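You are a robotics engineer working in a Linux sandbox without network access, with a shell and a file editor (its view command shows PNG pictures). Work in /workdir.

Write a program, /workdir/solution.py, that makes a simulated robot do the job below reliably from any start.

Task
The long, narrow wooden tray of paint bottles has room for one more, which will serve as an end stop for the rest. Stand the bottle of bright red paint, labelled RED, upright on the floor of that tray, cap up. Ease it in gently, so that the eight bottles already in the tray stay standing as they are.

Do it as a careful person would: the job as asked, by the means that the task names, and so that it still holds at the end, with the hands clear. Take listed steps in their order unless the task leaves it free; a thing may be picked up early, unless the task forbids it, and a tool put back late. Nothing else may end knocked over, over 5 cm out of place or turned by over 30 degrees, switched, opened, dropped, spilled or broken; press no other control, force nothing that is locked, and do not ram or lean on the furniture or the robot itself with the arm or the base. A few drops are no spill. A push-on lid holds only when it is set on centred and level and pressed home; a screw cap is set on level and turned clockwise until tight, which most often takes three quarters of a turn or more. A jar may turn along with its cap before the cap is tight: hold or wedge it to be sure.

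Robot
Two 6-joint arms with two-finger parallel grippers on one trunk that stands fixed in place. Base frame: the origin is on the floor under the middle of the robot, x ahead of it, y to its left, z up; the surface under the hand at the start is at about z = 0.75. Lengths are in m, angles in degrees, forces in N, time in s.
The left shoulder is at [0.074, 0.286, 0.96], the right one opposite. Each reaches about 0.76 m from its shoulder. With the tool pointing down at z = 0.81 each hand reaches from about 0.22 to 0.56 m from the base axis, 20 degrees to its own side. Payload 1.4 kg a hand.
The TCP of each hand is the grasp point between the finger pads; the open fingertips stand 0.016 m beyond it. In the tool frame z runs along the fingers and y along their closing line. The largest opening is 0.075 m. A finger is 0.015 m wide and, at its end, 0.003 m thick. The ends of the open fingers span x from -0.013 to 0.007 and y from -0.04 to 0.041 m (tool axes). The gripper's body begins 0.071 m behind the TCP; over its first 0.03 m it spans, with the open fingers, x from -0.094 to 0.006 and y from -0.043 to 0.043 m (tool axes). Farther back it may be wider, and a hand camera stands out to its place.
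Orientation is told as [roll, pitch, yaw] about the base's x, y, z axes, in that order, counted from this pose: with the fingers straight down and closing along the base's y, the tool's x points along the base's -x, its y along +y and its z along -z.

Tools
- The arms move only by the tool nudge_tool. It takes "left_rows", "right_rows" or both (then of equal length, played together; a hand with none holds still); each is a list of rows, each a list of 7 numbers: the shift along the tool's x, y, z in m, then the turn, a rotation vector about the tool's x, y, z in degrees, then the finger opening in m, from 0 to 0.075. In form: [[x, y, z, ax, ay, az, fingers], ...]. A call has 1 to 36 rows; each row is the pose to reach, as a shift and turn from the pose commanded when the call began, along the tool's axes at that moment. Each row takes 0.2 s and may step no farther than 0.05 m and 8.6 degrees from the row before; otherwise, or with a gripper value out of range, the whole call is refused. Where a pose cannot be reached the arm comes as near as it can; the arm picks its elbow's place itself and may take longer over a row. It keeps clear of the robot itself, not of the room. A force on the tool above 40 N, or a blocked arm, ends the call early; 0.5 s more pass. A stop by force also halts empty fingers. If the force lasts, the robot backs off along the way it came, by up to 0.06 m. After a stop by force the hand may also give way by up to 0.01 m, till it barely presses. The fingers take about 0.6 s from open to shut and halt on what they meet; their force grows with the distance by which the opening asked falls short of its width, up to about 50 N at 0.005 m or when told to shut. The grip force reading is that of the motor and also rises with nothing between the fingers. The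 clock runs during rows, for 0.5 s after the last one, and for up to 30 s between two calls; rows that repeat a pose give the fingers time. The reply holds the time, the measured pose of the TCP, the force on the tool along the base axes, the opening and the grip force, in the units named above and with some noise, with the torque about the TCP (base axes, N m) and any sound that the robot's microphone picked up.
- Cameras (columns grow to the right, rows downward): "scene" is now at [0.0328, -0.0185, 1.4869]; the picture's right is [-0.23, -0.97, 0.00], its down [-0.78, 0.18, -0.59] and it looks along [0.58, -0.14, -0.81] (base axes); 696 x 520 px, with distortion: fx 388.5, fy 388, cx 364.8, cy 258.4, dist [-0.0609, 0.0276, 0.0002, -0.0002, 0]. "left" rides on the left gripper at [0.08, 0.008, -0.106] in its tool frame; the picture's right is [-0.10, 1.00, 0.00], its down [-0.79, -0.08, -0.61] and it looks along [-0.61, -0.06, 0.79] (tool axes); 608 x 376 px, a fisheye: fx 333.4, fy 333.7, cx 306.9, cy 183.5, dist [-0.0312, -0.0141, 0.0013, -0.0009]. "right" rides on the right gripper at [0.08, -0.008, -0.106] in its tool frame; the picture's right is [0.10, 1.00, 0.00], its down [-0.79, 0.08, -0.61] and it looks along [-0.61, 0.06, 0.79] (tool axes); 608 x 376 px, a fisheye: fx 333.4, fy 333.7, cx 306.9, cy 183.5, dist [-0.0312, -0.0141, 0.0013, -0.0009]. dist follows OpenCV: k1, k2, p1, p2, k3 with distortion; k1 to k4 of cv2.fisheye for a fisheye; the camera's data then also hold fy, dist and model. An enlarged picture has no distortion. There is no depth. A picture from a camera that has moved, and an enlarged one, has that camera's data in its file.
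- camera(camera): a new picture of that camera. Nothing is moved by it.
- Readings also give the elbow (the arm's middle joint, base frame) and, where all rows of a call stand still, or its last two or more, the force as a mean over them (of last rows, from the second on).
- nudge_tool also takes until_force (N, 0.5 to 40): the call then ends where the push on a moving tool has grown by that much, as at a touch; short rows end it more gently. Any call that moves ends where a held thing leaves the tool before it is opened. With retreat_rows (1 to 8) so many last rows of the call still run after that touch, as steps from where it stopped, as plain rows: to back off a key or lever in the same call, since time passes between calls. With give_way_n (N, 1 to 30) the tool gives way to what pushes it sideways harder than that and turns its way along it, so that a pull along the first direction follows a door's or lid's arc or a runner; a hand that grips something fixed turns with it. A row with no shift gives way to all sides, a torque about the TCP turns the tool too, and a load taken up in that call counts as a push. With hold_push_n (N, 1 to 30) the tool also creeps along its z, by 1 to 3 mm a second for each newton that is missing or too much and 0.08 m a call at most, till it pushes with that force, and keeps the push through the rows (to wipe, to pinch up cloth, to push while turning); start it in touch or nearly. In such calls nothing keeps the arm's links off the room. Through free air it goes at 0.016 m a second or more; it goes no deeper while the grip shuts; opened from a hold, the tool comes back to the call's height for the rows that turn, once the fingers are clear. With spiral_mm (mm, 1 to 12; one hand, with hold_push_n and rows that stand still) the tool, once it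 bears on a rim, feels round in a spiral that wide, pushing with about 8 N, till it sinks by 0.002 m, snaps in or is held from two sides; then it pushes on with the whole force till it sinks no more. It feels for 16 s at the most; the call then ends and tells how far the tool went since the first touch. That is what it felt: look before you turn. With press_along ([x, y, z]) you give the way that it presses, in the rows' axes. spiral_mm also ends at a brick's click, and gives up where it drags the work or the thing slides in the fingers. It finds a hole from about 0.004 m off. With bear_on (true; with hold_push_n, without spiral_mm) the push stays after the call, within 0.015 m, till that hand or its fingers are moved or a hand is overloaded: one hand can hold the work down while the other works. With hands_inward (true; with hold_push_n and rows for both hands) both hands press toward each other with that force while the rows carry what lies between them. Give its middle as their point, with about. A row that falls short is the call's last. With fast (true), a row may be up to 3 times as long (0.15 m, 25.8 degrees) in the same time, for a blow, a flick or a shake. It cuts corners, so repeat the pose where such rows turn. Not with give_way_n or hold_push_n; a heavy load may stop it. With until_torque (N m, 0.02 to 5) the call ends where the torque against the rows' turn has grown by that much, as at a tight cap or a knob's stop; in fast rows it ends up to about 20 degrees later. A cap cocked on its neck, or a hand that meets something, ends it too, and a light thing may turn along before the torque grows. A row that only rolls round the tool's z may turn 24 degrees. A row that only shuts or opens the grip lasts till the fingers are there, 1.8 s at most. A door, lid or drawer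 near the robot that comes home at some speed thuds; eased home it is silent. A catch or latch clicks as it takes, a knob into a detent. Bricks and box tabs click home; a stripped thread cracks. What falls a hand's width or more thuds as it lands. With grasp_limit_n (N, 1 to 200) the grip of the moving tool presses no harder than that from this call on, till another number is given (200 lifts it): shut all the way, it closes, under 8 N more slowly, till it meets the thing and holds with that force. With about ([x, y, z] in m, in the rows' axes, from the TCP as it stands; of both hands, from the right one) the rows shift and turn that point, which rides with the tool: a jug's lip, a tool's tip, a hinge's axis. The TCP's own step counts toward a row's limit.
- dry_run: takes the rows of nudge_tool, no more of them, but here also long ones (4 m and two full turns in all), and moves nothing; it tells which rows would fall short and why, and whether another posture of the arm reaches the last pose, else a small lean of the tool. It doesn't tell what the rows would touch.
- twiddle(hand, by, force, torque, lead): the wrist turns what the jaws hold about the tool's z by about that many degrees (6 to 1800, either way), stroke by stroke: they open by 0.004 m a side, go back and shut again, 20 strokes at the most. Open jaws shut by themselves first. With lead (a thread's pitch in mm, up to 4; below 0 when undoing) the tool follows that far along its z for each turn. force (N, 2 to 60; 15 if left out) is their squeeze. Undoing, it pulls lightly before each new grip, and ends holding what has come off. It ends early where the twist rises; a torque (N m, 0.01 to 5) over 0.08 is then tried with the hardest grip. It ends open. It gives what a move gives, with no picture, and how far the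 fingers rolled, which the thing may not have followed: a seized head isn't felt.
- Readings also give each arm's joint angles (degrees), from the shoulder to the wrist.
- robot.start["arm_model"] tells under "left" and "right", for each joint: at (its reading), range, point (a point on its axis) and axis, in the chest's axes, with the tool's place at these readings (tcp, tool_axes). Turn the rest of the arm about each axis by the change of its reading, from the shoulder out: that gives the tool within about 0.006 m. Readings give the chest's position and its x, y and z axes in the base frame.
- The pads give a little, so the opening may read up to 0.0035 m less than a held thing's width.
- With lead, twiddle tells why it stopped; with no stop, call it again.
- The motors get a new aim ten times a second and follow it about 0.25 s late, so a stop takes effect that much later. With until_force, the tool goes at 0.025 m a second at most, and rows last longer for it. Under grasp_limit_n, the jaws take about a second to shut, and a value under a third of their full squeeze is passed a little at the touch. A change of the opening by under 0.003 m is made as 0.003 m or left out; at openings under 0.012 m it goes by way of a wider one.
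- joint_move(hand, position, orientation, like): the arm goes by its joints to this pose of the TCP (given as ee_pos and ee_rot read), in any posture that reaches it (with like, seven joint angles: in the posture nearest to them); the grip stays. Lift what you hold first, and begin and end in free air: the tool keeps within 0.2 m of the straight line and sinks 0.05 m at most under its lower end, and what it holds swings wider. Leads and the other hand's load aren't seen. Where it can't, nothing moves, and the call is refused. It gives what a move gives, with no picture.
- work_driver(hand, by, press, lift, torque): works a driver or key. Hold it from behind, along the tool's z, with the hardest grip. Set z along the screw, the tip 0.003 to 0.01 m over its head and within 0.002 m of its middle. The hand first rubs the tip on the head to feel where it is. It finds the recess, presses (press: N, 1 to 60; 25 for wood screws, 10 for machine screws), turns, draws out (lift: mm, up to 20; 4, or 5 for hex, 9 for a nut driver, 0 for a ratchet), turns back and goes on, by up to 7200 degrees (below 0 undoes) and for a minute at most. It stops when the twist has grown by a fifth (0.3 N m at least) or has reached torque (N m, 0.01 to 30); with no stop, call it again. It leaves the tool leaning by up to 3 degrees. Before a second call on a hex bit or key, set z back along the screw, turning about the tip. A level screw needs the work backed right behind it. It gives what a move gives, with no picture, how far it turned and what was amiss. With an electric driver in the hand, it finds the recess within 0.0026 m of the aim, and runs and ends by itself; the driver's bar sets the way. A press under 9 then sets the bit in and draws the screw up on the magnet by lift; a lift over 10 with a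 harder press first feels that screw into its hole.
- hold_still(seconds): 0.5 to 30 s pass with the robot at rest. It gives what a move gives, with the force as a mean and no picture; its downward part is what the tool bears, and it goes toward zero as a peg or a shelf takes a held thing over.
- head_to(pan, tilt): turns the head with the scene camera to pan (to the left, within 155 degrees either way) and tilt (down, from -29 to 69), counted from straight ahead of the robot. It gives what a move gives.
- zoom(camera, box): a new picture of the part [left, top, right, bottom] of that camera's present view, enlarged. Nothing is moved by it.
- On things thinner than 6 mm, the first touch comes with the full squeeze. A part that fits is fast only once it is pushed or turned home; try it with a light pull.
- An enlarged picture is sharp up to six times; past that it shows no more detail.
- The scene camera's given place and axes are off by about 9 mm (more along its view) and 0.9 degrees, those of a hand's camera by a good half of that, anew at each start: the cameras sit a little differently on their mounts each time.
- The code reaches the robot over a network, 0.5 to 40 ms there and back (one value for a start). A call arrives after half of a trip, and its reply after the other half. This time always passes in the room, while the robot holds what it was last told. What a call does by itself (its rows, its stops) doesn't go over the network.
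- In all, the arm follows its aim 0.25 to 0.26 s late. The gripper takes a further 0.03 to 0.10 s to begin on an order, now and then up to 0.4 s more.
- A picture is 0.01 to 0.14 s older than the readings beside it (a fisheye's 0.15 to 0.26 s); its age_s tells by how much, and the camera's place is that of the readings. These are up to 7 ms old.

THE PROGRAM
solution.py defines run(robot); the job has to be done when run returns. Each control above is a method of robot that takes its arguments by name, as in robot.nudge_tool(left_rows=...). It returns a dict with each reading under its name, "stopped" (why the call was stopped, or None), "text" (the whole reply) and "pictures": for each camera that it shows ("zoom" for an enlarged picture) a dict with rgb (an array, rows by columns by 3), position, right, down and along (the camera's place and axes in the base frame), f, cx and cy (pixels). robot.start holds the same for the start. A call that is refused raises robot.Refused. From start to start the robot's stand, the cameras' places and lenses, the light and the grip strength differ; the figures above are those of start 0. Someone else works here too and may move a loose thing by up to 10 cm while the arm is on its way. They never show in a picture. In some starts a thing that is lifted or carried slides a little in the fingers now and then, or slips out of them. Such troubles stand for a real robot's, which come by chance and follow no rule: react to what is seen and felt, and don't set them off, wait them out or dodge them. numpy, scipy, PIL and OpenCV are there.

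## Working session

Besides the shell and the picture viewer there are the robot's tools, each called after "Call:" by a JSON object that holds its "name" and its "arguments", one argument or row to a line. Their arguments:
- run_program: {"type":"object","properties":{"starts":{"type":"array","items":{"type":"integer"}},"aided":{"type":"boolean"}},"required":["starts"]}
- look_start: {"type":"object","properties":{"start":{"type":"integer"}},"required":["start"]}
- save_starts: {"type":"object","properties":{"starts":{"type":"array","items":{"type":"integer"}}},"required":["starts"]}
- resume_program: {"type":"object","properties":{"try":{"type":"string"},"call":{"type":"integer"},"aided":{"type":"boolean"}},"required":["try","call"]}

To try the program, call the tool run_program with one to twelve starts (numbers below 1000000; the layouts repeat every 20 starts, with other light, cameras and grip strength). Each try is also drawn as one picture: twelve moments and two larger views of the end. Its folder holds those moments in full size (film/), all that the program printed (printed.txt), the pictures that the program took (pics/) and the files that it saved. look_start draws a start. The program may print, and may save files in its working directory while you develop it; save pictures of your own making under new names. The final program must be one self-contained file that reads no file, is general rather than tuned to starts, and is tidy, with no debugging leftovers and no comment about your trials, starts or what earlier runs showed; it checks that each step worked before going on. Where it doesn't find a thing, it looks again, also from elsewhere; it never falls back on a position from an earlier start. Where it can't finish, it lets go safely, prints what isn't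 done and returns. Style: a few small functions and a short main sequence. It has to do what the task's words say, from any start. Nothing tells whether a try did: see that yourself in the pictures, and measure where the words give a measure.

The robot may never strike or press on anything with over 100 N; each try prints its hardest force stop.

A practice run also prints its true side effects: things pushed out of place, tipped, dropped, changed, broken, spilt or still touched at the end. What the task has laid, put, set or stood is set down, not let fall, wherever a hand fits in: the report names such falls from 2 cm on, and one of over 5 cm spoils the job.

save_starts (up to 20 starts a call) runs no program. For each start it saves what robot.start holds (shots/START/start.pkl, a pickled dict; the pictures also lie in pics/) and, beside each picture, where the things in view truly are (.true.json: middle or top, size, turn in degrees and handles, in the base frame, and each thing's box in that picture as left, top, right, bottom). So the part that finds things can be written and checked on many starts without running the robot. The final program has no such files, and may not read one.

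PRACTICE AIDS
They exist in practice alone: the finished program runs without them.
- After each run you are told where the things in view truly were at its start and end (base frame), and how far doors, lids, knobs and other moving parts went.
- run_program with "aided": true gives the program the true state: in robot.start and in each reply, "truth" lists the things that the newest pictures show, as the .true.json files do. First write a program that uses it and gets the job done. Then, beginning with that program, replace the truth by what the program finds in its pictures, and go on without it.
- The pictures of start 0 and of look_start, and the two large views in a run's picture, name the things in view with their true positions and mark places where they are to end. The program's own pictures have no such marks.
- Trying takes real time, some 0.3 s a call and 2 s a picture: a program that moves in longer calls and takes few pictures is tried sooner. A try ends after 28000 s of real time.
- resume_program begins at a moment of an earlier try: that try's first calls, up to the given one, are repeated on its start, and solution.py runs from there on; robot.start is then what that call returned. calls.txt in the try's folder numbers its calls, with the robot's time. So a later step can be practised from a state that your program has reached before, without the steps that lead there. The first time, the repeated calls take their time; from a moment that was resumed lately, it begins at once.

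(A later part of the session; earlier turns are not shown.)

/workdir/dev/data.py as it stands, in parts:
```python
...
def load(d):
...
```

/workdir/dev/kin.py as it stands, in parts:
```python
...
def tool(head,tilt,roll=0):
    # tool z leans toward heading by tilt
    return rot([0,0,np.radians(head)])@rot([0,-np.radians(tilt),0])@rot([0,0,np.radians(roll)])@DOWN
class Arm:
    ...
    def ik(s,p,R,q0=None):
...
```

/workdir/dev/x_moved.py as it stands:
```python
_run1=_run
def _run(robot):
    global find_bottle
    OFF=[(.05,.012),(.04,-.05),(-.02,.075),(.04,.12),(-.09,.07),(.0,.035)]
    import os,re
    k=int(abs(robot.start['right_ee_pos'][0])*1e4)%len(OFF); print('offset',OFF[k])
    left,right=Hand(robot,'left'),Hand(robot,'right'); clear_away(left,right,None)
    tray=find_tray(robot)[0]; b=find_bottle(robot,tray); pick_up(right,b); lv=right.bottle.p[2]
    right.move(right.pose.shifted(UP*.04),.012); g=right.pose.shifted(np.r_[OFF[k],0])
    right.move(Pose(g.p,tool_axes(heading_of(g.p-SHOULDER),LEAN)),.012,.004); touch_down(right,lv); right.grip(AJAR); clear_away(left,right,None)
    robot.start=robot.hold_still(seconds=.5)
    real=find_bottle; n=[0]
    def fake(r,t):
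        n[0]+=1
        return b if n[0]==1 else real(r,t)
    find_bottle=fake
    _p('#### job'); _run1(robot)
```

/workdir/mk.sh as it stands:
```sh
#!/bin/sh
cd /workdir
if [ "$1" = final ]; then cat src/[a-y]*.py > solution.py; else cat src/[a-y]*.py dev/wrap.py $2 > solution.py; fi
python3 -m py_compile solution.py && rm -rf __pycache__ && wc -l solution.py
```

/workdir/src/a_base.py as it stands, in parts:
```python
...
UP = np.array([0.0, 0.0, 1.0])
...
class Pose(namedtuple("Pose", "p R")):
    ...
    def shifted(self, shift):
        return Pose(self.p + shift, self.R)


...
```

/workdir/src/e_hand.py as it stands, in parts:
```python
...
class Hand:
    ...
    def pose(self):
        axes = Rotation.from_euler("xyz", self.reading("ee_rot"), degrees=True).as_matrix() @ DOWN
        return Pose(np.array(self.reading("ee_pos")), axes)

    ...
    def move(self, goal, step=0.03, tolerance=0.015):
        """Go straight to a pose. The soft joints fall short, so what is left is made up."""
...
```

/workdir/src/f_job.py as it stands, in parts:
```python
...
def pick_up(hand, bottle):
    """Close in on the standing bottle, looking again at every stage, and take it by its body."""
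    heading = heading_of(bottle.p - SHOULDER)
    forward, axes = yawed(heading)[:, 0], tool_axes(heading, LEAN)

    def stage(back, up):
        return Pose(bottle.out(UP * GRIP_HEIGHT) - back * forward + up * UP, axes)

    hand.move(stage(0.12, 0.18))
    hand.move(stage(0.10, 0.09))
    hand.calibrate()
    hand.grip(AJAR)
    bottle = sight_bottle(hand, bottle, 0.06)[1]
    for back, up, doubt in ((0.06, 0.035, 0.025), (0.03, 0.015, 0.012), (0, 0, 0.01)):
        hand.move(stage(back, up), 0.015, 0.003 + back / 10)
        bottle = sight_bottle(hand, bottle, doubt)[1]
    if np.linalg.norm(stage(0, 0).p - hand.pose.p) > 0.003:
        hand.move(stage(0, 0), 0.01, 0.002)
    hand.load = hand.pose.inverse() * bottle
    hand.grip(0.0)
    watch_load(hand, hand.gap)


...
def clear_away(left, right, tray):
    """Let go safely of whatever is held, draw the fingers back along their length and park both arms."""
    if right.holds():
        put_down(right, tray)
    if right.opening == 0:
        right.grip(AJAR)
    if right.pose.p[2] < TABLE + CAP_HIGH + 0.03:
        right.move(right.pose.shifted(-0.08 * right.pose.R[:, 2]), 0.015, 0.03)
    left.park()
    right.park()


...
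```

```bash
cd /workdir && for s in 2 12; do echo "--- $s"; grep -v "fit_tray\|row_stands\|== find" runs/011_start$s/dbg.txt | sed -n '/tcp in bottle/,$p' | cut -c1-150 | sed -n '14,62p' ; done; echo --- 3; tail -22 runs/011_start3/dbg.txt | grep "^\[" | cut -c1-150
```

```text
--- 2
      truth red [0.521, -0.242, 0.821] 1
[26] right t 25.3 at [ 525.2 -238.2  829.9] err [-1.   0.6 -1.2] rot [0.5, -42.5, 7.3] gap 0.0286 55.1 
== touch_down
      truth red [0.522, -0.242, 0.818] 1
[27] right t 26.0 at [ 526.4 -237.7  827.2] err [1.2 0.5 1.3] rot [0.4, -42.7, 7.4] gap 0.0286 55.3 
      truth red [0.523, -0.242, 0.817] 1
[28] right t 26.8 at [ 527.2 -237.5  825.3] err [2.  0.7 2.1] rot [0.5, -42.8, 7.4] gap 0.0286 55.2 
      truth red [0.522, -0.242, 0.813] 1
[29] right t 27.5 at [ 525.9 -238.   821.8] err [0.7 0.2 0.5] rot [0.4, -42.7, 7.4] gap 0.0286 54.9 
      truth red [0.521, -0.242, 0.81] 1
[30] right t 28.2 at [ 524.9 -238.   818.2] err [-0.3  0.2  0.4] rot [0.4, -42.5, 7.5] gap 0.0286 55.8 
      truth red [0.523, -0.242, 0.808] 0
[31] right t 28.9 at [ 526.7 -238.3  816.8] err [ 1.5 -0.1  2.6] rot [0.4, -42.9, 7.4] gap 0.0286 55.2 
      truth red [0.525, -0.241, 0.808] 0
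[32] right t 29.6 at [ 528.4 -237.6  816.4] err [3.2 0.6 3.6] rot [0.4, -43.4, 7.4] gap 0.0286 55.0 
[33] right t 30.4 at [ 528.3 -237.7  816.3] err [3.1 0.5 3.9] rot [0.4, -43.4, 7.4] gap 0.0286 54.9 
[34] right t 31.1 at [ 528.5 -238.7  815.9] err [ 3.3 -0.5  3.6] rot [0.5, -43.4, 7.3] gap 0.0286 54.5 
[35] right t 31.8 at [ 528.3 -237.6  815.9] err [3.1 0.6 4. ] rot [0.5, -43.4, 7.3] gap 0.0286 55.1 
      truth red [0.531, -0.247, 0.807] 10
[36] right t 32.9 at [ 521.  -238.3  802.9] err [ -7.3  -0.7 -13. ] rot [0.4, -41.0, 7.4] gap 0.0547 0.3 
== clear_away
      truth red [0.55, -0.279, 0.765] 92
[37] right t 34.6 at [ 467.7 -245.7  856.9] err [-1.3 -0.1 -6.4] rot [0.4, -39.8, 7.4] gap 0.0547 0.1 
[38] left t 35.4 at [ 240.2  480.1 1020.2] err [0.2 0.1 0.2] rot [0.0, -0.1, 40.1] gap 0.0751 0.0 
[39] right t 36.9 at [ 463.3 -247.4  974. ] err [-4.4 -1.7 -6. ] rot [0.6, -39.1, 7.2] gap 0.0745 0.0 
[40] right t 39.6 at [ 242.6 -477.7 1024. ] err [2.6 2.3 4. ] rot [0.8, -0.5, -39.8] gap 0.0745 0.0 
#### job
== clear_away
[42] left t 41.3 at [ 240.7  480.5 1019.9] err [ 0.7  0.5 -0.1] rot [0.1, -0.1, 40.1] gap 0.0751 0.0 
[43] right t 42.1 at [ 241.2 -480.8 1022.5] err [ 1.2 -0.8  2.5] rot [0.0, -0.4, -39.9] gap 0.0745 0.1 
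== pick_up
[47] right t 47.1 at [ 360.9 -270.   979.4] err [-2.4  0.3 -1.6] rot [0.5, -42.2, 4.8] gap 0.0745 0.0 
[48] right t 48.4 at [ 384.3 -269.2  893.9] err [ 1.1 -0.8  2.9] rot [-0.1, -43.4, 5.4] gap 0.0745 0.0 
   mount [-9.2  4.3  2.2] [-0.2  0.1  0.1]
[50] right t 49.7 at [ 384.  -269.4  892.6] err [-0.3 -0.2 -1.3] rot [0.0, -43.2, 5.4] gap 0.0547 0.1 
== clear_away
[55] left t 52.7 at [ 241.3  480.5 1020.4] err [1.3 0.5 0.4] rot [0.1, -0.2, 40.0] gap 0.0751 0.1 
[56] right t 53.9 at [ 382.6 -269.3  971.6] err [-1.3  0.1 -8.4] rot [0.0, -42.5, 5.5] gap 0.0745 0.1 
[57] right t 56.6 at [ 239.6 -477.1 1023.6] err [-0.4  2.9  3.6] rot [0.8, -0.7, -40.2] gap 0.0745 0.2 
== clear_away
[77] left t 66.1 at [ 241.   480.9 1020.4] err [1.  0.9 0.4] rot [-0.1, -0.1, 40.1] gap 0.0751 0.1 
[78] right t 66.8 at [ 238.6 -481.1 1020.6] err [-1.4 -1.1  0.6] rot [-0.3, 0.2, -40.2] gap 0.0745 0.0 
== clear_away
[98] left t 76.5 at [ 241.   481.2 1020.2] err [1.  1.2 0.2] rot [-0.1, -0.1, 40.1] gap 0.0751 0.1 
[99] right t 77.2 at [ 240.  -481.1 1020.7] err [-0.  -1.1  0.7] rot [-0.2, 0.0, -39.9] gap 0.0745 0.0 
== clear_away
[119] left t 87.2 at [ 239.7  479.6 1018.6] err [-0.3 -0.4 -1.4] rot [0.0, 0.4, 39.6] gap 0.0751 0.1 
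[120] right t 88.2 at [ 240.  -481.5 1020.6] err [ 0.  -1.5  0.6] rot [-0.1, 0.0, -40.0] gap 0.0745 0.0 
== clear_away
--- 12
      truth red [0.417, -0.288, 0.823] 0
[25] right t 24.7 at [ 424.5 -285.3  833.1] err [ 0.9 -0.5  1.2] rot [0.2, -43.1, 2.1] gap 0.0288 57.2 
== touch_down
      truth red [0.419, -0.288, 0.823] 0
[26] right t 25.4 at [ 425.3 -284.3  833.1] err [0.8 1.  4. ] rot [0.1, -43.8, 2.2] gap 0.0288 56.7 
      truth red [0.418, -0.287, 0.82] 0
[27] right t 26.1 at [ 424.2 -285.8  829.1] err [-0.3 -0.5  0. ] rot [0.2, -43.5, 2.2] gap 0.0288 56.9 
      truth red [0.417, -0.287, 0.815] 0
[28] right t 26.8 at [ 423.8 -285.6  824.7] err [-0.7 -0.3 -0.4] rot [0.2, -43.1, 2.4] gap 0.0288 56.9 
      truth red [0.417, -0.287, 0.811] 1
[29] right t 27.5 at [ 424.1 -284.8  820.6] err [-0.4  0.5 -0.1] rot [0.1, -42.8, 2.4] gap 0.0288 56.8 
      truth red [0.421, -0.287, 0.809] 0
[30] right t 28.2 at [ 427.2 -284.9  818.2] err [2.7 0.4 1.6] rot [0.1, -43.5, 2.4] gap 0.0288 57.2 
      truth red [0.421, -0.287, 0.808] 0
[31] right t 28.9 at [ 427.8 -285.4  817.5] err [ 3.3 -0.1  3.3] rot [0.2, -43.9, 2.1] gap 0.0288 57.8 
      truth red [0.422, -0.287, 0.808] 1
[32] right t 29.6 at [ 427.9 -285.4  817.4] err [ 3.4 -0.1  3.9] rot [0.2, -44.2, 2.1] gap 0.0288 57.0 
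[33] right t 30.3 at [ 428.  -285.9  817.1] err [ 3.5 -0.6  3.7] rot [0.2, -44.2, 2.0] gap 0.0288 56.9 
[34] right t 31.1 at [ 428.2 -284.8  817.1] err [3.7 0.5 4. ] rot [0.2, -44.2, 2.1] gap 0.0288 56.8 
[35] right t 31.8 at [ 428.1 -285.1  816.9] err [3.6 0.2 3.8] rot [0.2, -44.1, 2.2] gap 0.0288 57.5 
      truth red [0.413, -0.294, 0.806] 14
[36] right t 32.9 at [ 414.7 -285.5  801.9] err [-13.4  -0.4 -15. ] rot [-0.1, -40.3, 2.3] gap 0.0548 0.0 
== clear_away
      truth red [0.296, -0.218, 0.616] 135
[37] right t 34.6 at [ 362.4 -287.7  859.2] err [-0.6 -0.3 -3.7] rot [0.0, -39.6, 2.3] gap 0.0548 0.1 
      truth red [0.315, -0.131, 0.017] 90
      SOUND ['heard: thud']
[38] left t 35.3 at [ 240.3  480.3 1022.9] err [0.3 0.3 2.9] rot [-0.2, -0.4, 40.0] gap 0.075 0.0 
      truth red [0.325, -0.119, 0.015] 92
[39] right t 36.8 at [ 359.4 -287.   974.5] err [-3.   0.7 -5.5] rot [0.0, -39.0, 2.4] gap 0.0748 0.0 
[40] right t 39.3 at [ 239.4 -475.3 1024. ] err [-0.6  4.7  4. ] rot [0.4, -0.2, -40.2] gap 0.0748 0.0 
#### job
== clear_away
[42] left t 41.0 at [ 239.7  479.6 1019.1] err [-0.3 -0.4 -0.9] rot [-0.3, 0.0, 40.0] gap 0.075 0.1 
[43] right t 41.7 at [ 240.  -480.2 1021.7] err [ 0.  -0.2  1.7] rot [0.4, -0.4, -40.2] gap 0.0748 0.0 
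== pick_up
[47] right t 46.2 at [ 310.8 -342.5  977.6] err [-0.6 -1.9 -2.1] rot [0.0, -42.3, -8.9] gap 0.0748 0.1 
[48] right t 47.5 at [ 331.7 -344.1  891.6] err [ 0.5 -0.3  1.9] rot [-0.6, -43.3, -9.1] gap 0.0748 0.0 
   mount [-0.  -3.2  1.5] [ 0.3 -0.  -0.1]
[50] right t 48.8 at [ 331.7 -344.3  890.8] err [ 0.  -0.2 -0.8] rot [-0.5, -43.4, -9.1] gap 0.0548 0.0 
== clear_away
[55] left t 51.6 at [ 239.6  479.1 1018.9] err [-0.4 -0.9 -1.1] rot [-0.1, 0.2, 40.0] gap 0.075 0.1 
[56] right t 52.7 at [ 330.5 -343.9  971.7] err [-1.1  0.4 -8.3] rot [-0.6, -42.4, -9.1] gap 0.0748 0.1 
[57] right t 55.1 at [ 241.2 -479.3 1025.6] err [1.2 0.7 5.6] rot [0.8, -0.6, -40.1] gap 0.0748 0.1 
== clear_away
[70] left t 63.3 at [ 240.3  479.7 1018.7] err [ 0.3 -0.3 -1.3] rot [-0.1, 0.3, 40.0] gap 0.075 0.2 
[71] right t 64.0 at [ 240.5 -482.  1023.7] err [ 0.5 -2.   3.7] rot [0.2, -0.5, -40.2] gap 0.0748 0.0 
== clear_away
[84] left t 72.3 at [ 240.5  480.  1018.9] err [ 0.5  0.  -1.1] rot [0.0, 0.2, 39.9] gap 0.075 0.1 
--- 3
[39] right t 37.6 at [ 351.5 -289.8  789.1] err [-6.9  0.1 -5.2] rot [0.0, -42.6, 2.4] gap 0.0548 0.0 
[40] right t 38.7 at [ 325.1 -291.8  813.8] err [ 27.7   0.3 -34.2] rot [0.0, -41.9, 2.2] gap 0.0548 0.0 
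[41] right t 39.4 at [ 325.  -291.8  813.9] err [ 27.6   0.3 -34.1] rot [0.0, -41.9, 2.2] gap 0.0548 0.1 
[42] right t 40.2 at [ 325.  -291.8  813.9] err [ 27.6   0.3 -34.1] rot [0.0, -41.9, 2.2] gap 0.0548 0.1 
```

```bash
cd /workdir && python3 - <<'E'
import pickle
L=pickle.load(open('runs/011_start3/log.pkl','rb'))
for i in (39,40): print(L[i][2]['text'][:900]); print()
print(L[0][2]['arm_model']['right']['range'])
E
```

```text
clock: 37.6
left_ee_pos: [0.2387, 0.4802, 1.0171]
left_ee_rot: [-0.4, -0.4, 40.4]
left_contact_force: [-0.1, -0.2, 0.3]
left_mean force: [-0.08, -0.51, -0.39]
left_torque: [0.01, 0.0, 0.04]
left_finger_gap: 0.0751
left_finger_force: 0.0
left_joint angles: [-44.7, 5.7, 0.0, 90.0, 83.9, 89.6, -4.4]
left_elbow: [0.093, 0.3331, 1.2231]
right_ee_pos: [0.3515, -0.2898, 0.7891]
right_ee_rot: [0.0, -42.6, 2.4]
right_contact_force: [-1.0, -0.1, 1.6]
right_mean force: [-1.81, -0.5, 1.79]
right_torque: [-0.01, -0.14, -0.01]
right_finger_gap: 0.0548
right_finger_force: 0.0
right_joint angles: [1.8, 6.7, 0.0, 161.0, -30.3, 89.6, -0.4]
right_elbow: [0.1111, -0.2981, 1.222]
right joints allow a turn about the tool's z of: [120.0, -120.0]
chest position: [-0.0001, 0.0001, 0.96]
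chest axes: [[1.0, 0.0, 0.0], [0.0, 1.0, 0.0], [0.0, 0.0, 1.0]]
head pan, tilt: [-0.1, 58.0]

clock: 38.7
left_ee_pos: [0.2388, 0.4802, 1.0171]
left_ee_rot: [-0.4, -0.4, 40.4]
left_contact_force: [0.1, -0.4, -0.3]
left_torque: [0.04, -0.02, 0.03]
left_finger_gap: 0.0751
left_finger_force: 0.1
left_joint angles: [-44.7, 5.7, 0.0, 90.0, 83.9, 89.6, -4.4]
left_elbow: [0.093, 0.3331, 1.2231]
right_ee_pos: [0.3251, -0.2918, 0.8138]
right_ee_rot: [0.0, -41.9, 2.2]
right_contact_force: [3.5, 0.9, -2.8]
right_torque: [-0.03, -0.09, -0.01]
right_finger_gap: 0.0548
right_finger_force: 0.0
right_joint angles: [1.6, -8.1, 0.0, 164.1, -17.9, 89.6, -0.4]
right_elbow: [0.043, -0.3002, 1.2208]
right hand out of reach, approached as far as the arm can: row 3 (row 3: the arm would meet the robot's body; short by 0.003 m and 0.0 degrees)
right joints allow a turn about the tool's z of: [110.0, -100.0]
chest position: [-0.0001, 0.0001, 0.96]
chest axes: [[1.0, 0.0, 0.0], [0.0, 1.0, 0.0], [0.0, 0.0, 

[[-148.0, 173.0], [-88.0, 118.0], [0.0, 0.0], [2.0, 175.0], [-88.0, 88.0], [2.0, 178.0], [-118.0, 118.0]]
```

```bash
cd /workdir && cat > dev/reach3.py <<'E'
import pickle,sys
sys.path.insert(0,'dev')
from kin import *
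A=Arm(pickle.load(open('shots/3/start.pkl','rb')),'right')
print(A.ik(np.array([0.3251, -0.2918, 0.8138]),tool(2,41.9)))
for lean in (43,38):
  o=[]
  for z in (.785,.8,.815,.83,.845,.86,.875,.89,.92,.98):
    q=None;last=None
    for r in np.arange(.36,.1,-.005):
        q,e=A.ik(np.array([.06+r,-.3,z]),tool(0,lean),q)
        if e>1e-3 or q[2]>163.8: break
        last=r
    o.append(f'{z}:{last:.3f}')
  print(lean,*o)
E
python3 dev/reach3.py
```

```text
(array([  1.63574511,  -8.02767451, 164.04061214, -17.91791381,
        89.76032405,  -0.26599926]), np.float64(2.2025819682062586e-06))
43 0.785:0.285 0.8:0.280 0.815:0.275 0.83:0.265 0.845:0.255 0.86:0.235 0.875:0.210 0.89:0.110 0.92:0.105 0.98:0.105
38 0.785:0.265 0.8:0.255 0.815:0.250 0.83:0.240 0.845:0.225 0.86:0.200 0.875:0.160 0.89:0.105 0.92:0.105 0.98:0.105
```

```bash
cd /workdir && python3 - <<'E'
def sub(f,a,b):
    s=open(f).read(); assert s.count(a)==1,(f,a,s.count(a)); open(f,'w').write(s.replace(a,b))
f='src/f_job.py'
sub(f,'((0.06, 0.035, 0.025), (0.03, 0.015, 0.012), (0, 0, 0.01))','((0.055, 0.055, 0.025), (0.028, 0.025, 0.012), (0, 0, 0.01))')
sub(f,'''        right.move(right.pose.shifted(-0.08 * right.pose.R[:, 2]), 0.015, 0.03)''','''        right.move(right.pose.shifted(0.04 * UP - 0.055 * right.pose.R[:, 2]), 0.015, 0.04)''')
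sub(f,'draw the fingers back along their length and park','draw the fingers back and park')
s=open('dev/x_moved.py').read()
s=s.replace('OFF=[(.05,.012),(.04,-.05),(-.02,.075),(.04,.12),(-.09,.07),(.0,.035)]','OFF=[(.055,-.012),(.045,-.075),(-.06,.075),(.04,.12),(-.095,.06),(.025,-.04)]')
open('dev/x_moved.py','w').write(s)
E
./mk.sh dev dev/x_moved.py
```

```text
869 solution.py
```

Call:
{"name": "run_program", "arguments": {
  "starts": [2,4,12,3],
  "aided": true
}}

```text
start 2: the program ran to its end; ended at 106 s after 118 calls; force stops 0; side effects: none; picture: runs/012_start2/film.png
truly, at the start (base frame, m): red paint bottle middle [0.476, -0.253, 0.793], turned 111.0 degrees; bottle tray top [0.53, 0.318, 0.754], turned -135.0 degrees; brown paint flip lid middle [0.451, 0.239, 0.849], turned to -0.0 degrees (shut 0.0, open 150.0); rubber stamp middle [0.226, -0.622, 0.913], turned -125.0 degrees; brown paint bottle cap middle [0.451, 0.239, 0.836], turned -135.0 degrees; black paint flip lid middle [0.48, 0.268, 0.849], turned to -0.0 degrees (shut 0.0, open 150.0); black paint bottle cap middle [0.48, 0.268, 0.836], turned -135.0 degrees; brown paint bottle middle [0.451, 0.239, 0.797], turned -135.0 degrees; white paint flip lid middle [0.509, 0.297, 0.849], turned to -0.0 degrees (shut 0.0, open 150.0); white paint bottle cap middle [0.509, 0.297, 0.836], turned -135.0 degrees; short dotting tool middle [0.496, -0.455, 0.754], turned -17.0 degrees; rose window painting middle [0.379, -0.353, 0.758], turned -138.0 degrees; black paint bottle middle [0.48, 0.268, 0.797], turned -135.0 degrees; pink paint flip lid middle [0.538, 0.326, 0.849], turned to -0.0 degrees (shut 0.0, open 150.0); white paint bottle middle [0.509, 0.297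, 0.797], turned -135.0 degrees; pink paint bottle cap middle [0.538, 0.326, 0.836], turned -135.0 degrees
truly, at the end (base frame, m): red paint bottle middle [0.414, 0.204, 0.797], turned 162.0 degrees; rubber stamp middle [0.226, -0.622, 0.913], turned -125.0 degrees; mount-board title card middle [0.124, -0.689, 0.881], turned -139.0 degrees; ink pad lid middle [0.215, -0.753, 0.894], turned to -0.0 degrees (shut 0.0, open 175.0); ink pad middle [0.216, -0.753, 0.886], turned -135.0 degrees; rose window painting middle [0.379, -0.353, 0.758], turned -138.0 degrees; card drawer middle [0.179, -0.697, 0.771], slid to 0.0 (shut 0.0, open 0.24); brown paint flip lid middle [0.451, 0.239, 0.849], turned to -0.0 degrees (shut 0.0, open 150.0); black paint flip lid middle [0.48, 0.268, 0.849], turned to -0.0 degrees (shut 0.0, open 150.0); red paint flip lid middle [0.414, 0.204, 0.849], turned to -0.0 degrees (shut 0.0, open 150.0); white paint flip lid middle [0.509, 0.297, 0.849], turned to -0.0 degrees (shut 0.0, open 150.0); brown paint bottle cap middle [0.451, 0.239, 0.836], turned -135.0 degrees; black paint bottle cap middle [0.48, 0.268, 0.836], turned -135.0 degrees; red paint bottle cap middle [0.414, 0.204, 0.836], turned 162.0 degrees; white paint bottle cap middle [0.509, 0.297, 0.836], turned -135.0 degrees; pink paint flip lid middle [0.538, 0.326, 0.849], turned to -0.0 degrees (shut 0.0, open 150.0)
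truly, parts that move: brown paint flip lid turns from 0 (shut) to 150 (open) degrees: -0 at the start, -0 to -0 on the way, -0 at the end; black paint flip lid turns from 0 (shut) to 150 (open) degrees: -0 at the start, -0 to -0 on the way, -0 at the end; white paint flip lid turns from 0 (shut) to 150 (open) degrees: -0 at the start, -0 to -0 on the way, -0 at the end; pink paint flip lid turns from 0 (shut) to 150 (open) degrees: -0 at the start, -0 to -0 on the way, -0 at the end; yellow paint flip lid turns from 0 (shut) to 150 (open) degrees: -0 at the start, -0 to -0 on the way, -0 at the end; card drawer slides from 0 (shut) to 240 (open) mm: 0 at the start, 0 to 0 on the way, 0 at the end; red paint flip lid turns from 0 (shut) to 150 (open) degrees: -0 at the start, -0 to -0 on the way, -0 at the end; teal paint flip lid turns from 0 (shut) to 150 (open) degrees: -0 at the start, -0 to -0 on the way, -0 at the end
offset (0.055, -0.012)
The red bottle stands in the tray.

start 4: the program ran to its end; ended at 124 s after 138 calls; force stops 0; side effects: none; picture: runs/012_start4/film.png
truly, at the start (base frame, m): red paint bottle middle [0.476, -0.324, 0.793], turned 111.0 degrees; bottle tray top [0.53, 0.247, 0.754], turned -135.0 degrees; brown paint flip lid middle [0.451, 0.169, 0.849], turned to -0.0 degrees (shut 0.0, open 150.0); brown paint bottle cap middle [0.451, 0.168, 0.836], turned -135.0 degrees; black paint flip lid middle [0.48, 0.198, 0.849], turned to -0.0 degrees (shut 0.0, open 150.0); black paint bottle cap middle [0.48, 0.197, 0.836], turned -135.0 degrees; brown paint bottle middle [0.451, 0.168, 0.797], turned -135.0 degrees; white paint flip lid middle [0.509, 0.227, 0.849], turned to -0.0 degrees (shut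 0.0, open 150.0); black paint bottle middle [0.48, 0.197, 0.797], turned -135.0 degrees; white paint bottle cap middle [0.509, 0.226, 0.836], turned -135.0 degrees; white paint bottle middle [0.509, 0.226, 0.797], turned -135.0 degrees; pink paint flip lid middle [0.538, 0.256, 0.849], turned to -0.0 degrees (shut 0.0, open 150.0); pink paint bottle cap middle [0.538, 0.255, 0.836], turned -135.0 degrees; rubber stamp middle [0.226, -0.693, 0.913], turned -125.0 degrees; pink paint bottle middle [0.538, 0.255, 0.797], turned -135.0 degrees; purple paint flip lid middle [0.567, 0.285, 0.849], turned to -0.0 degrees (shut 0.0, open 150.0)
truly, at the end (base frame, m): red paint bottle middle [0.416, 0.133, 0.797], turned 165.0 degrees; rubber stamp middle [0.226, -0.693, 0.913], turned -125.0 degrees; rose window painting middle [0.379, -0.424, 0.758], turned -138.0 degrees; mount-board title card middle [0.124, -0.76, 0.881], turned -139.0 degrees; short dotting tool middle [0.496, -0.526, 0.754], turned -17.0 degrees; yellow paint flip lid middle [0.553, -0.397, 0.845], turned to -0.0 degrees (shut 0.0, open 150.0); orange-tipped pen cap middle [0.469, -0.362, 0.755], turned 121.0 degrees; orange-tipped pen middle [0.439, -0.315, 0.755], turned 121.0 degrees; ink pad lid middle [0.215, -0.823, 0.894], turned to -0.0 degrees (shut 0.0, open 175.0); yellow paint bottle cap middle [0.554, -0.397, 0.832], turned -176.0 degrees; ink pad middle [0.216, -0.824, 0.886], turned -135.0 degrees; card drawer middle [0.179, -0.767, 0.771], slid to 0.0 (shut 0.0, open 0.24); yellow paint bottle middle [0.554, -0.397, 0.793], turned -176.0 degrees; white paint flip lid middle [0.509, 0.227, 0.849], turned to -0.0 degrees (shut 0.0, open 150.0); black paint flip lid middle [0.48,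 0.198, 0.849], turned to -0.0 degrees (shut 0.0, open 150.0); pink paint flip lid middle [0.538, 0.256, 0.849], turned to -0.0 degrees (shut 0.0, open 150.0)
truly, parts that move: brown paint flip lid turns from 0 (shut) to 150 (open) degrees: -0 at the start, -0 to -0 on the way, -0 at the end; black paint flip lid turns from 0 (shut) to 150 (open) degrees: -0 at the start, -0 to -0 on the way, -0 at the end; white paint flip lid turns from 0 (shut) to 150 (open) degrees: -0 at the start, -0 to -0 on the way, -0 at the end; pink paint flip lid turns from 0 (shut) to 150 (open) degrees: -0 at the start, -0 to -0 on the way, -0 at the end; purple paint flip lid turns from 0 (shut) to 150 (open) degrees: -0 at the start, -0 to -0 on the way, -0 at the end; red paint flip lid turns from 0 (shut) to 150 (open) degrees: -0 at the start, -0 to -0 on the way, -0 at the end; yellow paint flip lid turns from 0 (shut) to 150 (open) degrees: -0 at the start, -0 to -0 on the way, -0 at the end; ink pad lid turns from 0 (shut) to 175 (open) degrees: -0 at the start, -0 to -0 on the way, -0 at the end
offset (0.045, -0.075)
Attempt 1: the red bottle is not where it was
The red bottle stands in the tray.

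start 12: the program ran to its end; ended at 134 s after 197 calls; force stops 0; side effects: paint red tipped; picture: runs/012_start12/film.png
truly, at the start (base frame, m): red paint bottle middle [0.44, -0.359, 0.793], turned 111.0 degrees; bottle tray top [0.495, 0.212, 0.754], turned -135.0 degrees; brown paint flip lid middle [0.415, 0.133, 0.849], turned to -0.0 degrees (shut 0.0, open 150.0); brown paint bottle cap middle [0.416, 0.133, 0.836], turned -135.0 degrees; black paint flip lid middle [0.444, 0.162, 0.849], turned to -0.0 degrees (shut 0.0, open 150.0); black paint bottle cap middle [0.445, 0.162, 0.836], turned -135.0 degrees; brown paint bottle middle [0.416, 0.133, 0.797], turned -135.0 degrees; black paint bottle middle [0.445, 0.162, 0.797], turned -135.0 degrees; white paint flip lid middle [0.473, 0.191, 0.849], turned to -0.0 degrees (shut 0.0, open 150.0); white paint bottle cap middle [0.474, 0.191, 0.836], turned -135.0 degrees; white paint bottle middle [0.474, 0.191, 0.797], turned -135.0 degrees; pink paint flip lid middle [0.502, 0.22, 0.849], turned to -0.0 degrees (shut 0.0, open 150.0); pink paint bottle cap middle [0.503, 0.22, 0.836], turned -135.0 degrees; pink paint bottle middle [0.503, 0.22, 0.797], turned -135.0 degrees; rubber stamp middle [0.191, -0.728, 0.913], turned -125.0 degrees; bottle tray middle [0.495, 0.212, 0.763], turned -135.0 degrees
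truly, at the end (base frame, m): red paint bottle middle [0.412, -0.286, 0.777], turned 120.0 degrees; rubber stamp middle [0.191, -0.728, 0.913], turned -125.0 degrees; rose window painting middle [0.344, -0.459, 0.758], turned -138.0 degrees; yellow paint flip lid middle [0.515, -0.432, 0.845], turned to -0.0 degrees (shut 0.0, open 150.0); yellow paint bottle cap middle [0.515, -0.432, 0.832], turned -178.0 degrees; orange-tipped pen middle [0.404, -0.352, 0.755], turned 125.0 degrees; orange-tipped pen cap middle [0.437, -0.396, 0.755], turned 125.0 degrees; short dotting tool middle [0.461, -0.561, 0.754], turned -17.0 degrees; teal paint flip lid middle [0.536, -0.365, 0.845], turned to -0.0 degrees (shut 0.0, open 150.0); yellow paint bottle middle [0.515, -0.432, 0.793], turned -178.0 degrees; teal paint bottle cap middle [0.537, -0.365, 0.832], turned 143.0 degrees; red paint bottle cap middle [0.445, -0.268, 0.789], turned 120.0 degrees; mount-board title card middle [0.089, -0.795, 0.881], turned -139.0 degrees; red paint flip lid middle [0.456, -0.262, 0.793], turned to -0.0 degrees (shut 0.0, open 150.0); teal paint bottle middle [0.537, -0.365, 0.793], turned 143.0 degrees; red-tipped pen middle [0.54, -0.513, 0.755], turned 143.0 degrees
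truly, parts that move: brown paint flip lid turns from 0 (shut) to 150 (open) degrees: -0 at the start, -0 to -0 on the way, -0 at the end; black paint flip lid turns from 0 (shut) to 150 (open) degrees: -0 at the start, -0 to -0 on the way, -0 at the end; white paint flip lid turns from 0 (shut) to 150 (open) degrees: -0 at the start, -0 to -0 on the way, -0 at the end; pink paint flip lid turns from 0 (shut) to 150 (open) degrees: -0 at the start, -0 to -0 on the way, -0 at the end; red paint flip lid turns from 0 (shut) to 150 (open) degrees: -0 at the start, -0 to -0 on the way, -0 at the end; yellow paint flip lid turns from 0 (shut) to 150 (open) degrees: -0 at the start, -0 to -0 on the way, -0 at the end; teal paint flip lid turns from 0 (shut) to 150 (open) degrees: -0 at the start, -0 to -0 on the way, -0 at the end; ink pad lid turns from 0 (shut) to 175 (open) degrees: -0 at the start, -0 to -0 on the way, -0 at the end
offset (-0.06, 0.075)
Attempt 1: the red bottle is not where it was
Attempt 2: the red bottle is not to be seen
Attempt 3: the red bottle is not to be seen
Attempt 4: the red bottle is not to be seen
Attempt 5: the red bottle is not to be seen
Attempt 6: the red bottle is not to be seen
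Attempt 7: the red bottle is not to be seen
Attempt 8: the red bottle is not to be seen
Attempt 9: the red bottle is not to be seen
Not done: the red bottle does not stand in the tray.

start 3: the program crashed; ended at 41 s after 43 calls; force stops 0; side effects: none; picture: runs/012_start3/film.png
truly, at the start (base frame, m): red paint bottle middle [0.44, -0.359, 0.793], turned 111.0 degrees; bottle tray top [0.495, 0.212, 0.754], turned -135.0 degrees; brown paint flip lid middle [0.416, 0.133, 0.849], turned to -0.0 degrees (shut 0.0, open 150.0); red paint flip lid middle [0.441, -0.359, 0.845], turned to -0.0 degrees (shut 0.0, open 150.0); brown paint bottle cap middle [0.416, 0.133, 0.836], turned -135.0 degrees; red paint bottle cap middle [0.44, -0.359, 0.832], turned 111.0 degrees; black paint flip lid middle [0.445, 0.162, 0.849], turned to -0.0 degrees (shut 0.0, open 150.0); black paint bottle cap middle [0.445, 0.162, 0.836], turned -135.0 degrees; brown paint bottle middle [0.416, 0.133, 0.797], turned -135.0 degrees; orange-tipped pen middle [0.407, -0.349, 0.755], turned 119.0 degrees; teal paint flip lid middle [0.536, -0.365, 0.845], turned to -0.0 degrees (shut 0.0, open 150.0); black paint bottle middle [0.445, 0.162, 0.797], turned -135.0 degrees; white paint flip lid middle [0.474, 0.191, 0.849], turned to -0.0 degrees (shut 0.0, open 150.0); teal paint bottle cap middle [0.536, -0.365, 0.832], turned 143.0 degrees; white paint bottle cap middle [0.474, 0.191, 0.836], turned -135.0 degrees; butterfly painting middle [0.484, -0.205, 0.758], turned -135.0 degrees
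truly, at the end (base frame, m): red paint bottle middle [0.343, -0.299, 0.793], turned 119.0 degrees; red paint bottle cap middle [0.343, -0.299, 0.832], turned 119.0 degrees; red paint flip lid middle [0.344, -0.298, 0.845], turned to -0.0 degrees (shut 0.0, open 150.0); orange-tipped pen middle [0.404, -0.35, 0.755], turned 120.0 degrees; orange-tipped pen cap middle [0.434, -0.397, 0.755], turned 120.0 degrees; rose window painting middle [0.344, -0.459, 0.758], turned -138.0 degrees; butterfly painting middle [0.484, -0.205, 0.758], turned -135.0 degrees; teal paint bottle cap middle [0.536, -0.365, 0.832], turned 143.0 degrees; teal paint flip lid middle [0.536, -0.365, 0.845], turned to -0.0 degrees (shut 0.0, open 150.0); teal paint bottle middle [0.536, -0.365, 0.793], turned 143.0 degrees; yellow paint bottle cap middle [0.515, -0.432, 0.832], turned -178.0 degrees; yellow paint flip lid middle [0.515, -0.432, 0.845], turned to -0.0 degrees (shut 0.0, open 150.0); yellow paint bottle middle [0.515, -0.432, 0.793], turned -178.0 degrees; blue-tipped pen cap middle [0.582, -0.295, 0.755], turned 60.0 degrees; short dotting tool middle [0.461, -0.561, 0.754], turned -17.0 degrees; red-tipped pen middle [0.54, -0.513, 0.755], turned 143.0 degrees
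truly, parts that move: brown paint flip lid turns from 0 (shut) to 150 (open) degrees: -0 at the start, -0 to -0 on the way, -0 at the end; red paint flip lid turns from 0 (shut) to 150 (open) degrees: -0 at the start, -0 to -0 on the way, -0 at the end; black paint flip lid turns from 0 (shut) to 150 (open) degrees: -0 at the start, -0 to -0 on the way, -0 at the end; teal paint flip lid turns from 0 (shut) to 150 (open) degrees: -0 at the start, -0 to -0 on the way, -0 at the end; white paint flip lid turns from 0 (shut) to 150 (open) degrees: -0 at the start, -0 to -0 on the way, -0 at the end; yellow paint flip lid turns from 0 (shut) to 150 (open) degrees: -0 at the start, -0 to -0 on the way, -0 at the end; pink paint flip lid turns from 0 (shut) to 150 (open) degrees: -0 at the start, -0 to -0 on the way, -0 at the end
offset (-0.095, 0.06)
Traceback (most recent call last):
  File "solution.py", line 850, in run
    try: _run(_R)
         ~~~~^^^^
  File "solution.py", line 862, in _run
    right.move(Pose(g.p,tool_axes(heading_of(g.p-SHOULDER),LEAN)),.012,.004); touch_down(right,lv); right.grip(AJAR); clear_away(left,right,None)
                                                                                                                      ~~~~~~~~~~^^^^^^^^^^^^^^^^^
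  File "solution.py", line 822, in g
    _p('==',name); return f(*a,**k)
                          ~^^^^^^^^
  File "solution.py", line 769, in clear_away
    right.move(right.pose.shifted(0.04 * UP - 0.055 * right.pose.R[:, 2]), 0.015, 0.04)
    ~~~~~~~~~~^^^^^^^^^^^^^^^^^^^^^^^^^^^^^^^^^^^^^^^^^^^^^^^^^^^^^^^^^^^^^^^^^^^^^^^^^
  File "solution.py", line 509, in move
    raise Failed(f"the {self.side} arm cannot reach {goal.p.round(2)}")
<run_path>.Failed: the right arm cannot reach [ 0.3 -0.3  0.9]
```

```bash
cd /workdir && grep -v "fit_tray\|row_stands\|== find" runs/012_start12/dbg.txt | sed -n '/touch_down/,/#### job/p' | cut -c1-130 | head -24; echo --- 3; tail -24 runs/012_start3/dbg.txt | grep "^\[" | cut -c1-150; python3 - <<'E'
import pickle,json
L=pickle.load(open('/workdir/runs/012_start3/log.pkl','rb'))
print([l for l in L[-3][2]['text'].split('\n') if 'reach' in l or 'right_joint' in l])
for t in L[0][2]['truth']:
    if 'painting' in t['name'] or 'orange-tipped' in t['name']: print(t)
E
```

```text
== touch_down
      truth red [0.384, -0.285, 0.825] 1
[26] right t 25.4 at [ 389.6 -282.3  833.1] err [1.9 1.  4.5] rot [-0.2, -43.9, 2.9] gap 0.029 56.9 
      truth red [0.381, -0.285, 0.821] 0
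[27] right t 26.1 at [ 387.  -283.6  828.9] err [-0.7 -0.3 -0.2] rot [-0.2, -43.0, 2.7] gap 0.029 57.4 
      truth red [0.381, -0.285, 0.817] 1
[28] right t 26.8 at [ 387.  -283.6  825. ] err [-0.7 -0.3  0.1] rot [-0.2, -42.7, 2.7] gap 0.029 56.9 
      truth red [0.383, -0.285, 0.814] 1
[29] right t 27.5 at [ 389.  -283.1  821.8] err [1.3 0.2 0.8] rot [-0.2, -43.2, 2.9] gap 0.029 57.5 
      truth red [0.383, -0.285, 0.81] 1
[30] right t 28.2 at [ 388.4 -283.6  818. ] err [ 0.7 -0.3  0.2] rot [-0.2, -43.3, 2.9] gap 0.029 57.2 
      truth red [0.381, -0.285, 0.806] 1
[31] right t 28.9 at [ 387.3 -283.1  813.5] err [-0.4  0.2 -0.5] rot [-0.3, -42.7, 3.0] gap 0.029 57.8 
      truth red [0.383, -0.285, 0.803] 1
[32] right t 29.6 at [ 388.4 -283.2  810.8] err [0.7 0.1 1.3] rot [-0.3, -42.8, 3.0] gap 0.029 56.9 
      truth red [0.387, -0.285, 0.802] 1
[33] right t 30.4 at [ 392.  -283.1  810. ] err [4.3 0.2 3.2] rot [-0.3, -44.1, 2.9] gap 0.029 56.9 
[34] right t 31.1 at [ 392.  -283.5  809.8] err [ 4.3 -0.2  3.8] rot [-0.2, -44.3, 2.9] gap 0.029 56.9 
[35] right t 31.8 at [ 392.  -282.4  809.5] err [4.3 0.9 3.7] rot [-0.1, -44.3, 2.6] gap 0.029 56.5 
[36] right t 32.5 at [ 392.1 -282.5  809.2] err [4.4 0.8 3.7] rot [-0.3, -44.2, 2.8] gap 0.029 56.9 
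[37] right t 33.2 at [ 392.2 -283.6  809. ] err [ 4.5 -0.3  3.8] rot [-0.1, -44.3, 2.5] gap 0.029 57.3 
      truth red [0.412, -0.284, 0.778] 71
[38] right t 34.3 at [ 376.3 -284.   795.1] err [-15.9  -0.4 -13.9] rot [0.0, -40.1, 2.5] gap 0.055 0.1 
== clear_away
--- 3
[39] right t 37.0 at [ 347.  -298.5  794. ] err [5.  0.3 3.9] rot [-0.1, -44.5, 0.8] gap 0.0297 53.1 
[40] right t 38.1 at [ 345.1 -298.6  792. ] err [-1.9 -0.1 -2. ] rot [-0.1, -43.9, 0.7] gap 0.0545 0.1 
[41] right t 39.5 at [ 322.7 -296.8  827.1] err [ 15.7   2.2 -44.5] rot [0.0, -43.0, 0.7] gap 0.0545 0.2 
[42] right t 40.2 at [ 322.7 -296.8  827.1] err [ 15.7   2.2 -44.5] rot [0.0, -43.1, 0.7] gap 0.0545 0.2 
[43] right t 41.0 at [ 322.7 -296.8  827.1] err [ 15.7   2.2 -44.5] rot [0.0, -43.1, 0.7] gap 0.0545 0.0 
['right_joint angles: [0.7, -13.5, 0.0, 164.1, -13.6, 90.0, 0.0]', "right hand out of reach, approached as far as the arm can: row 4 (row 4: the arm would meet the robot's body; short by 0.016 m and 0.0 degrees)"]
{'name': 'orange-tipped pen', 'centre': [0.407, -0.349, 0.755], 'size': [0.01, 0.011, 0.134], 'yaw': 119.0, 'tilt': 90, 'foot_top_z': [0.75, 0.76]}
{'name': 'butterfly painting', 'centre': [0.484, -0.205, 0.758], 'size': [0.2, 0.203, 0.015], 'yaw': -135.0, 'tilt': 0, 'foot_top_z': [0.75, 0.765]}
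```

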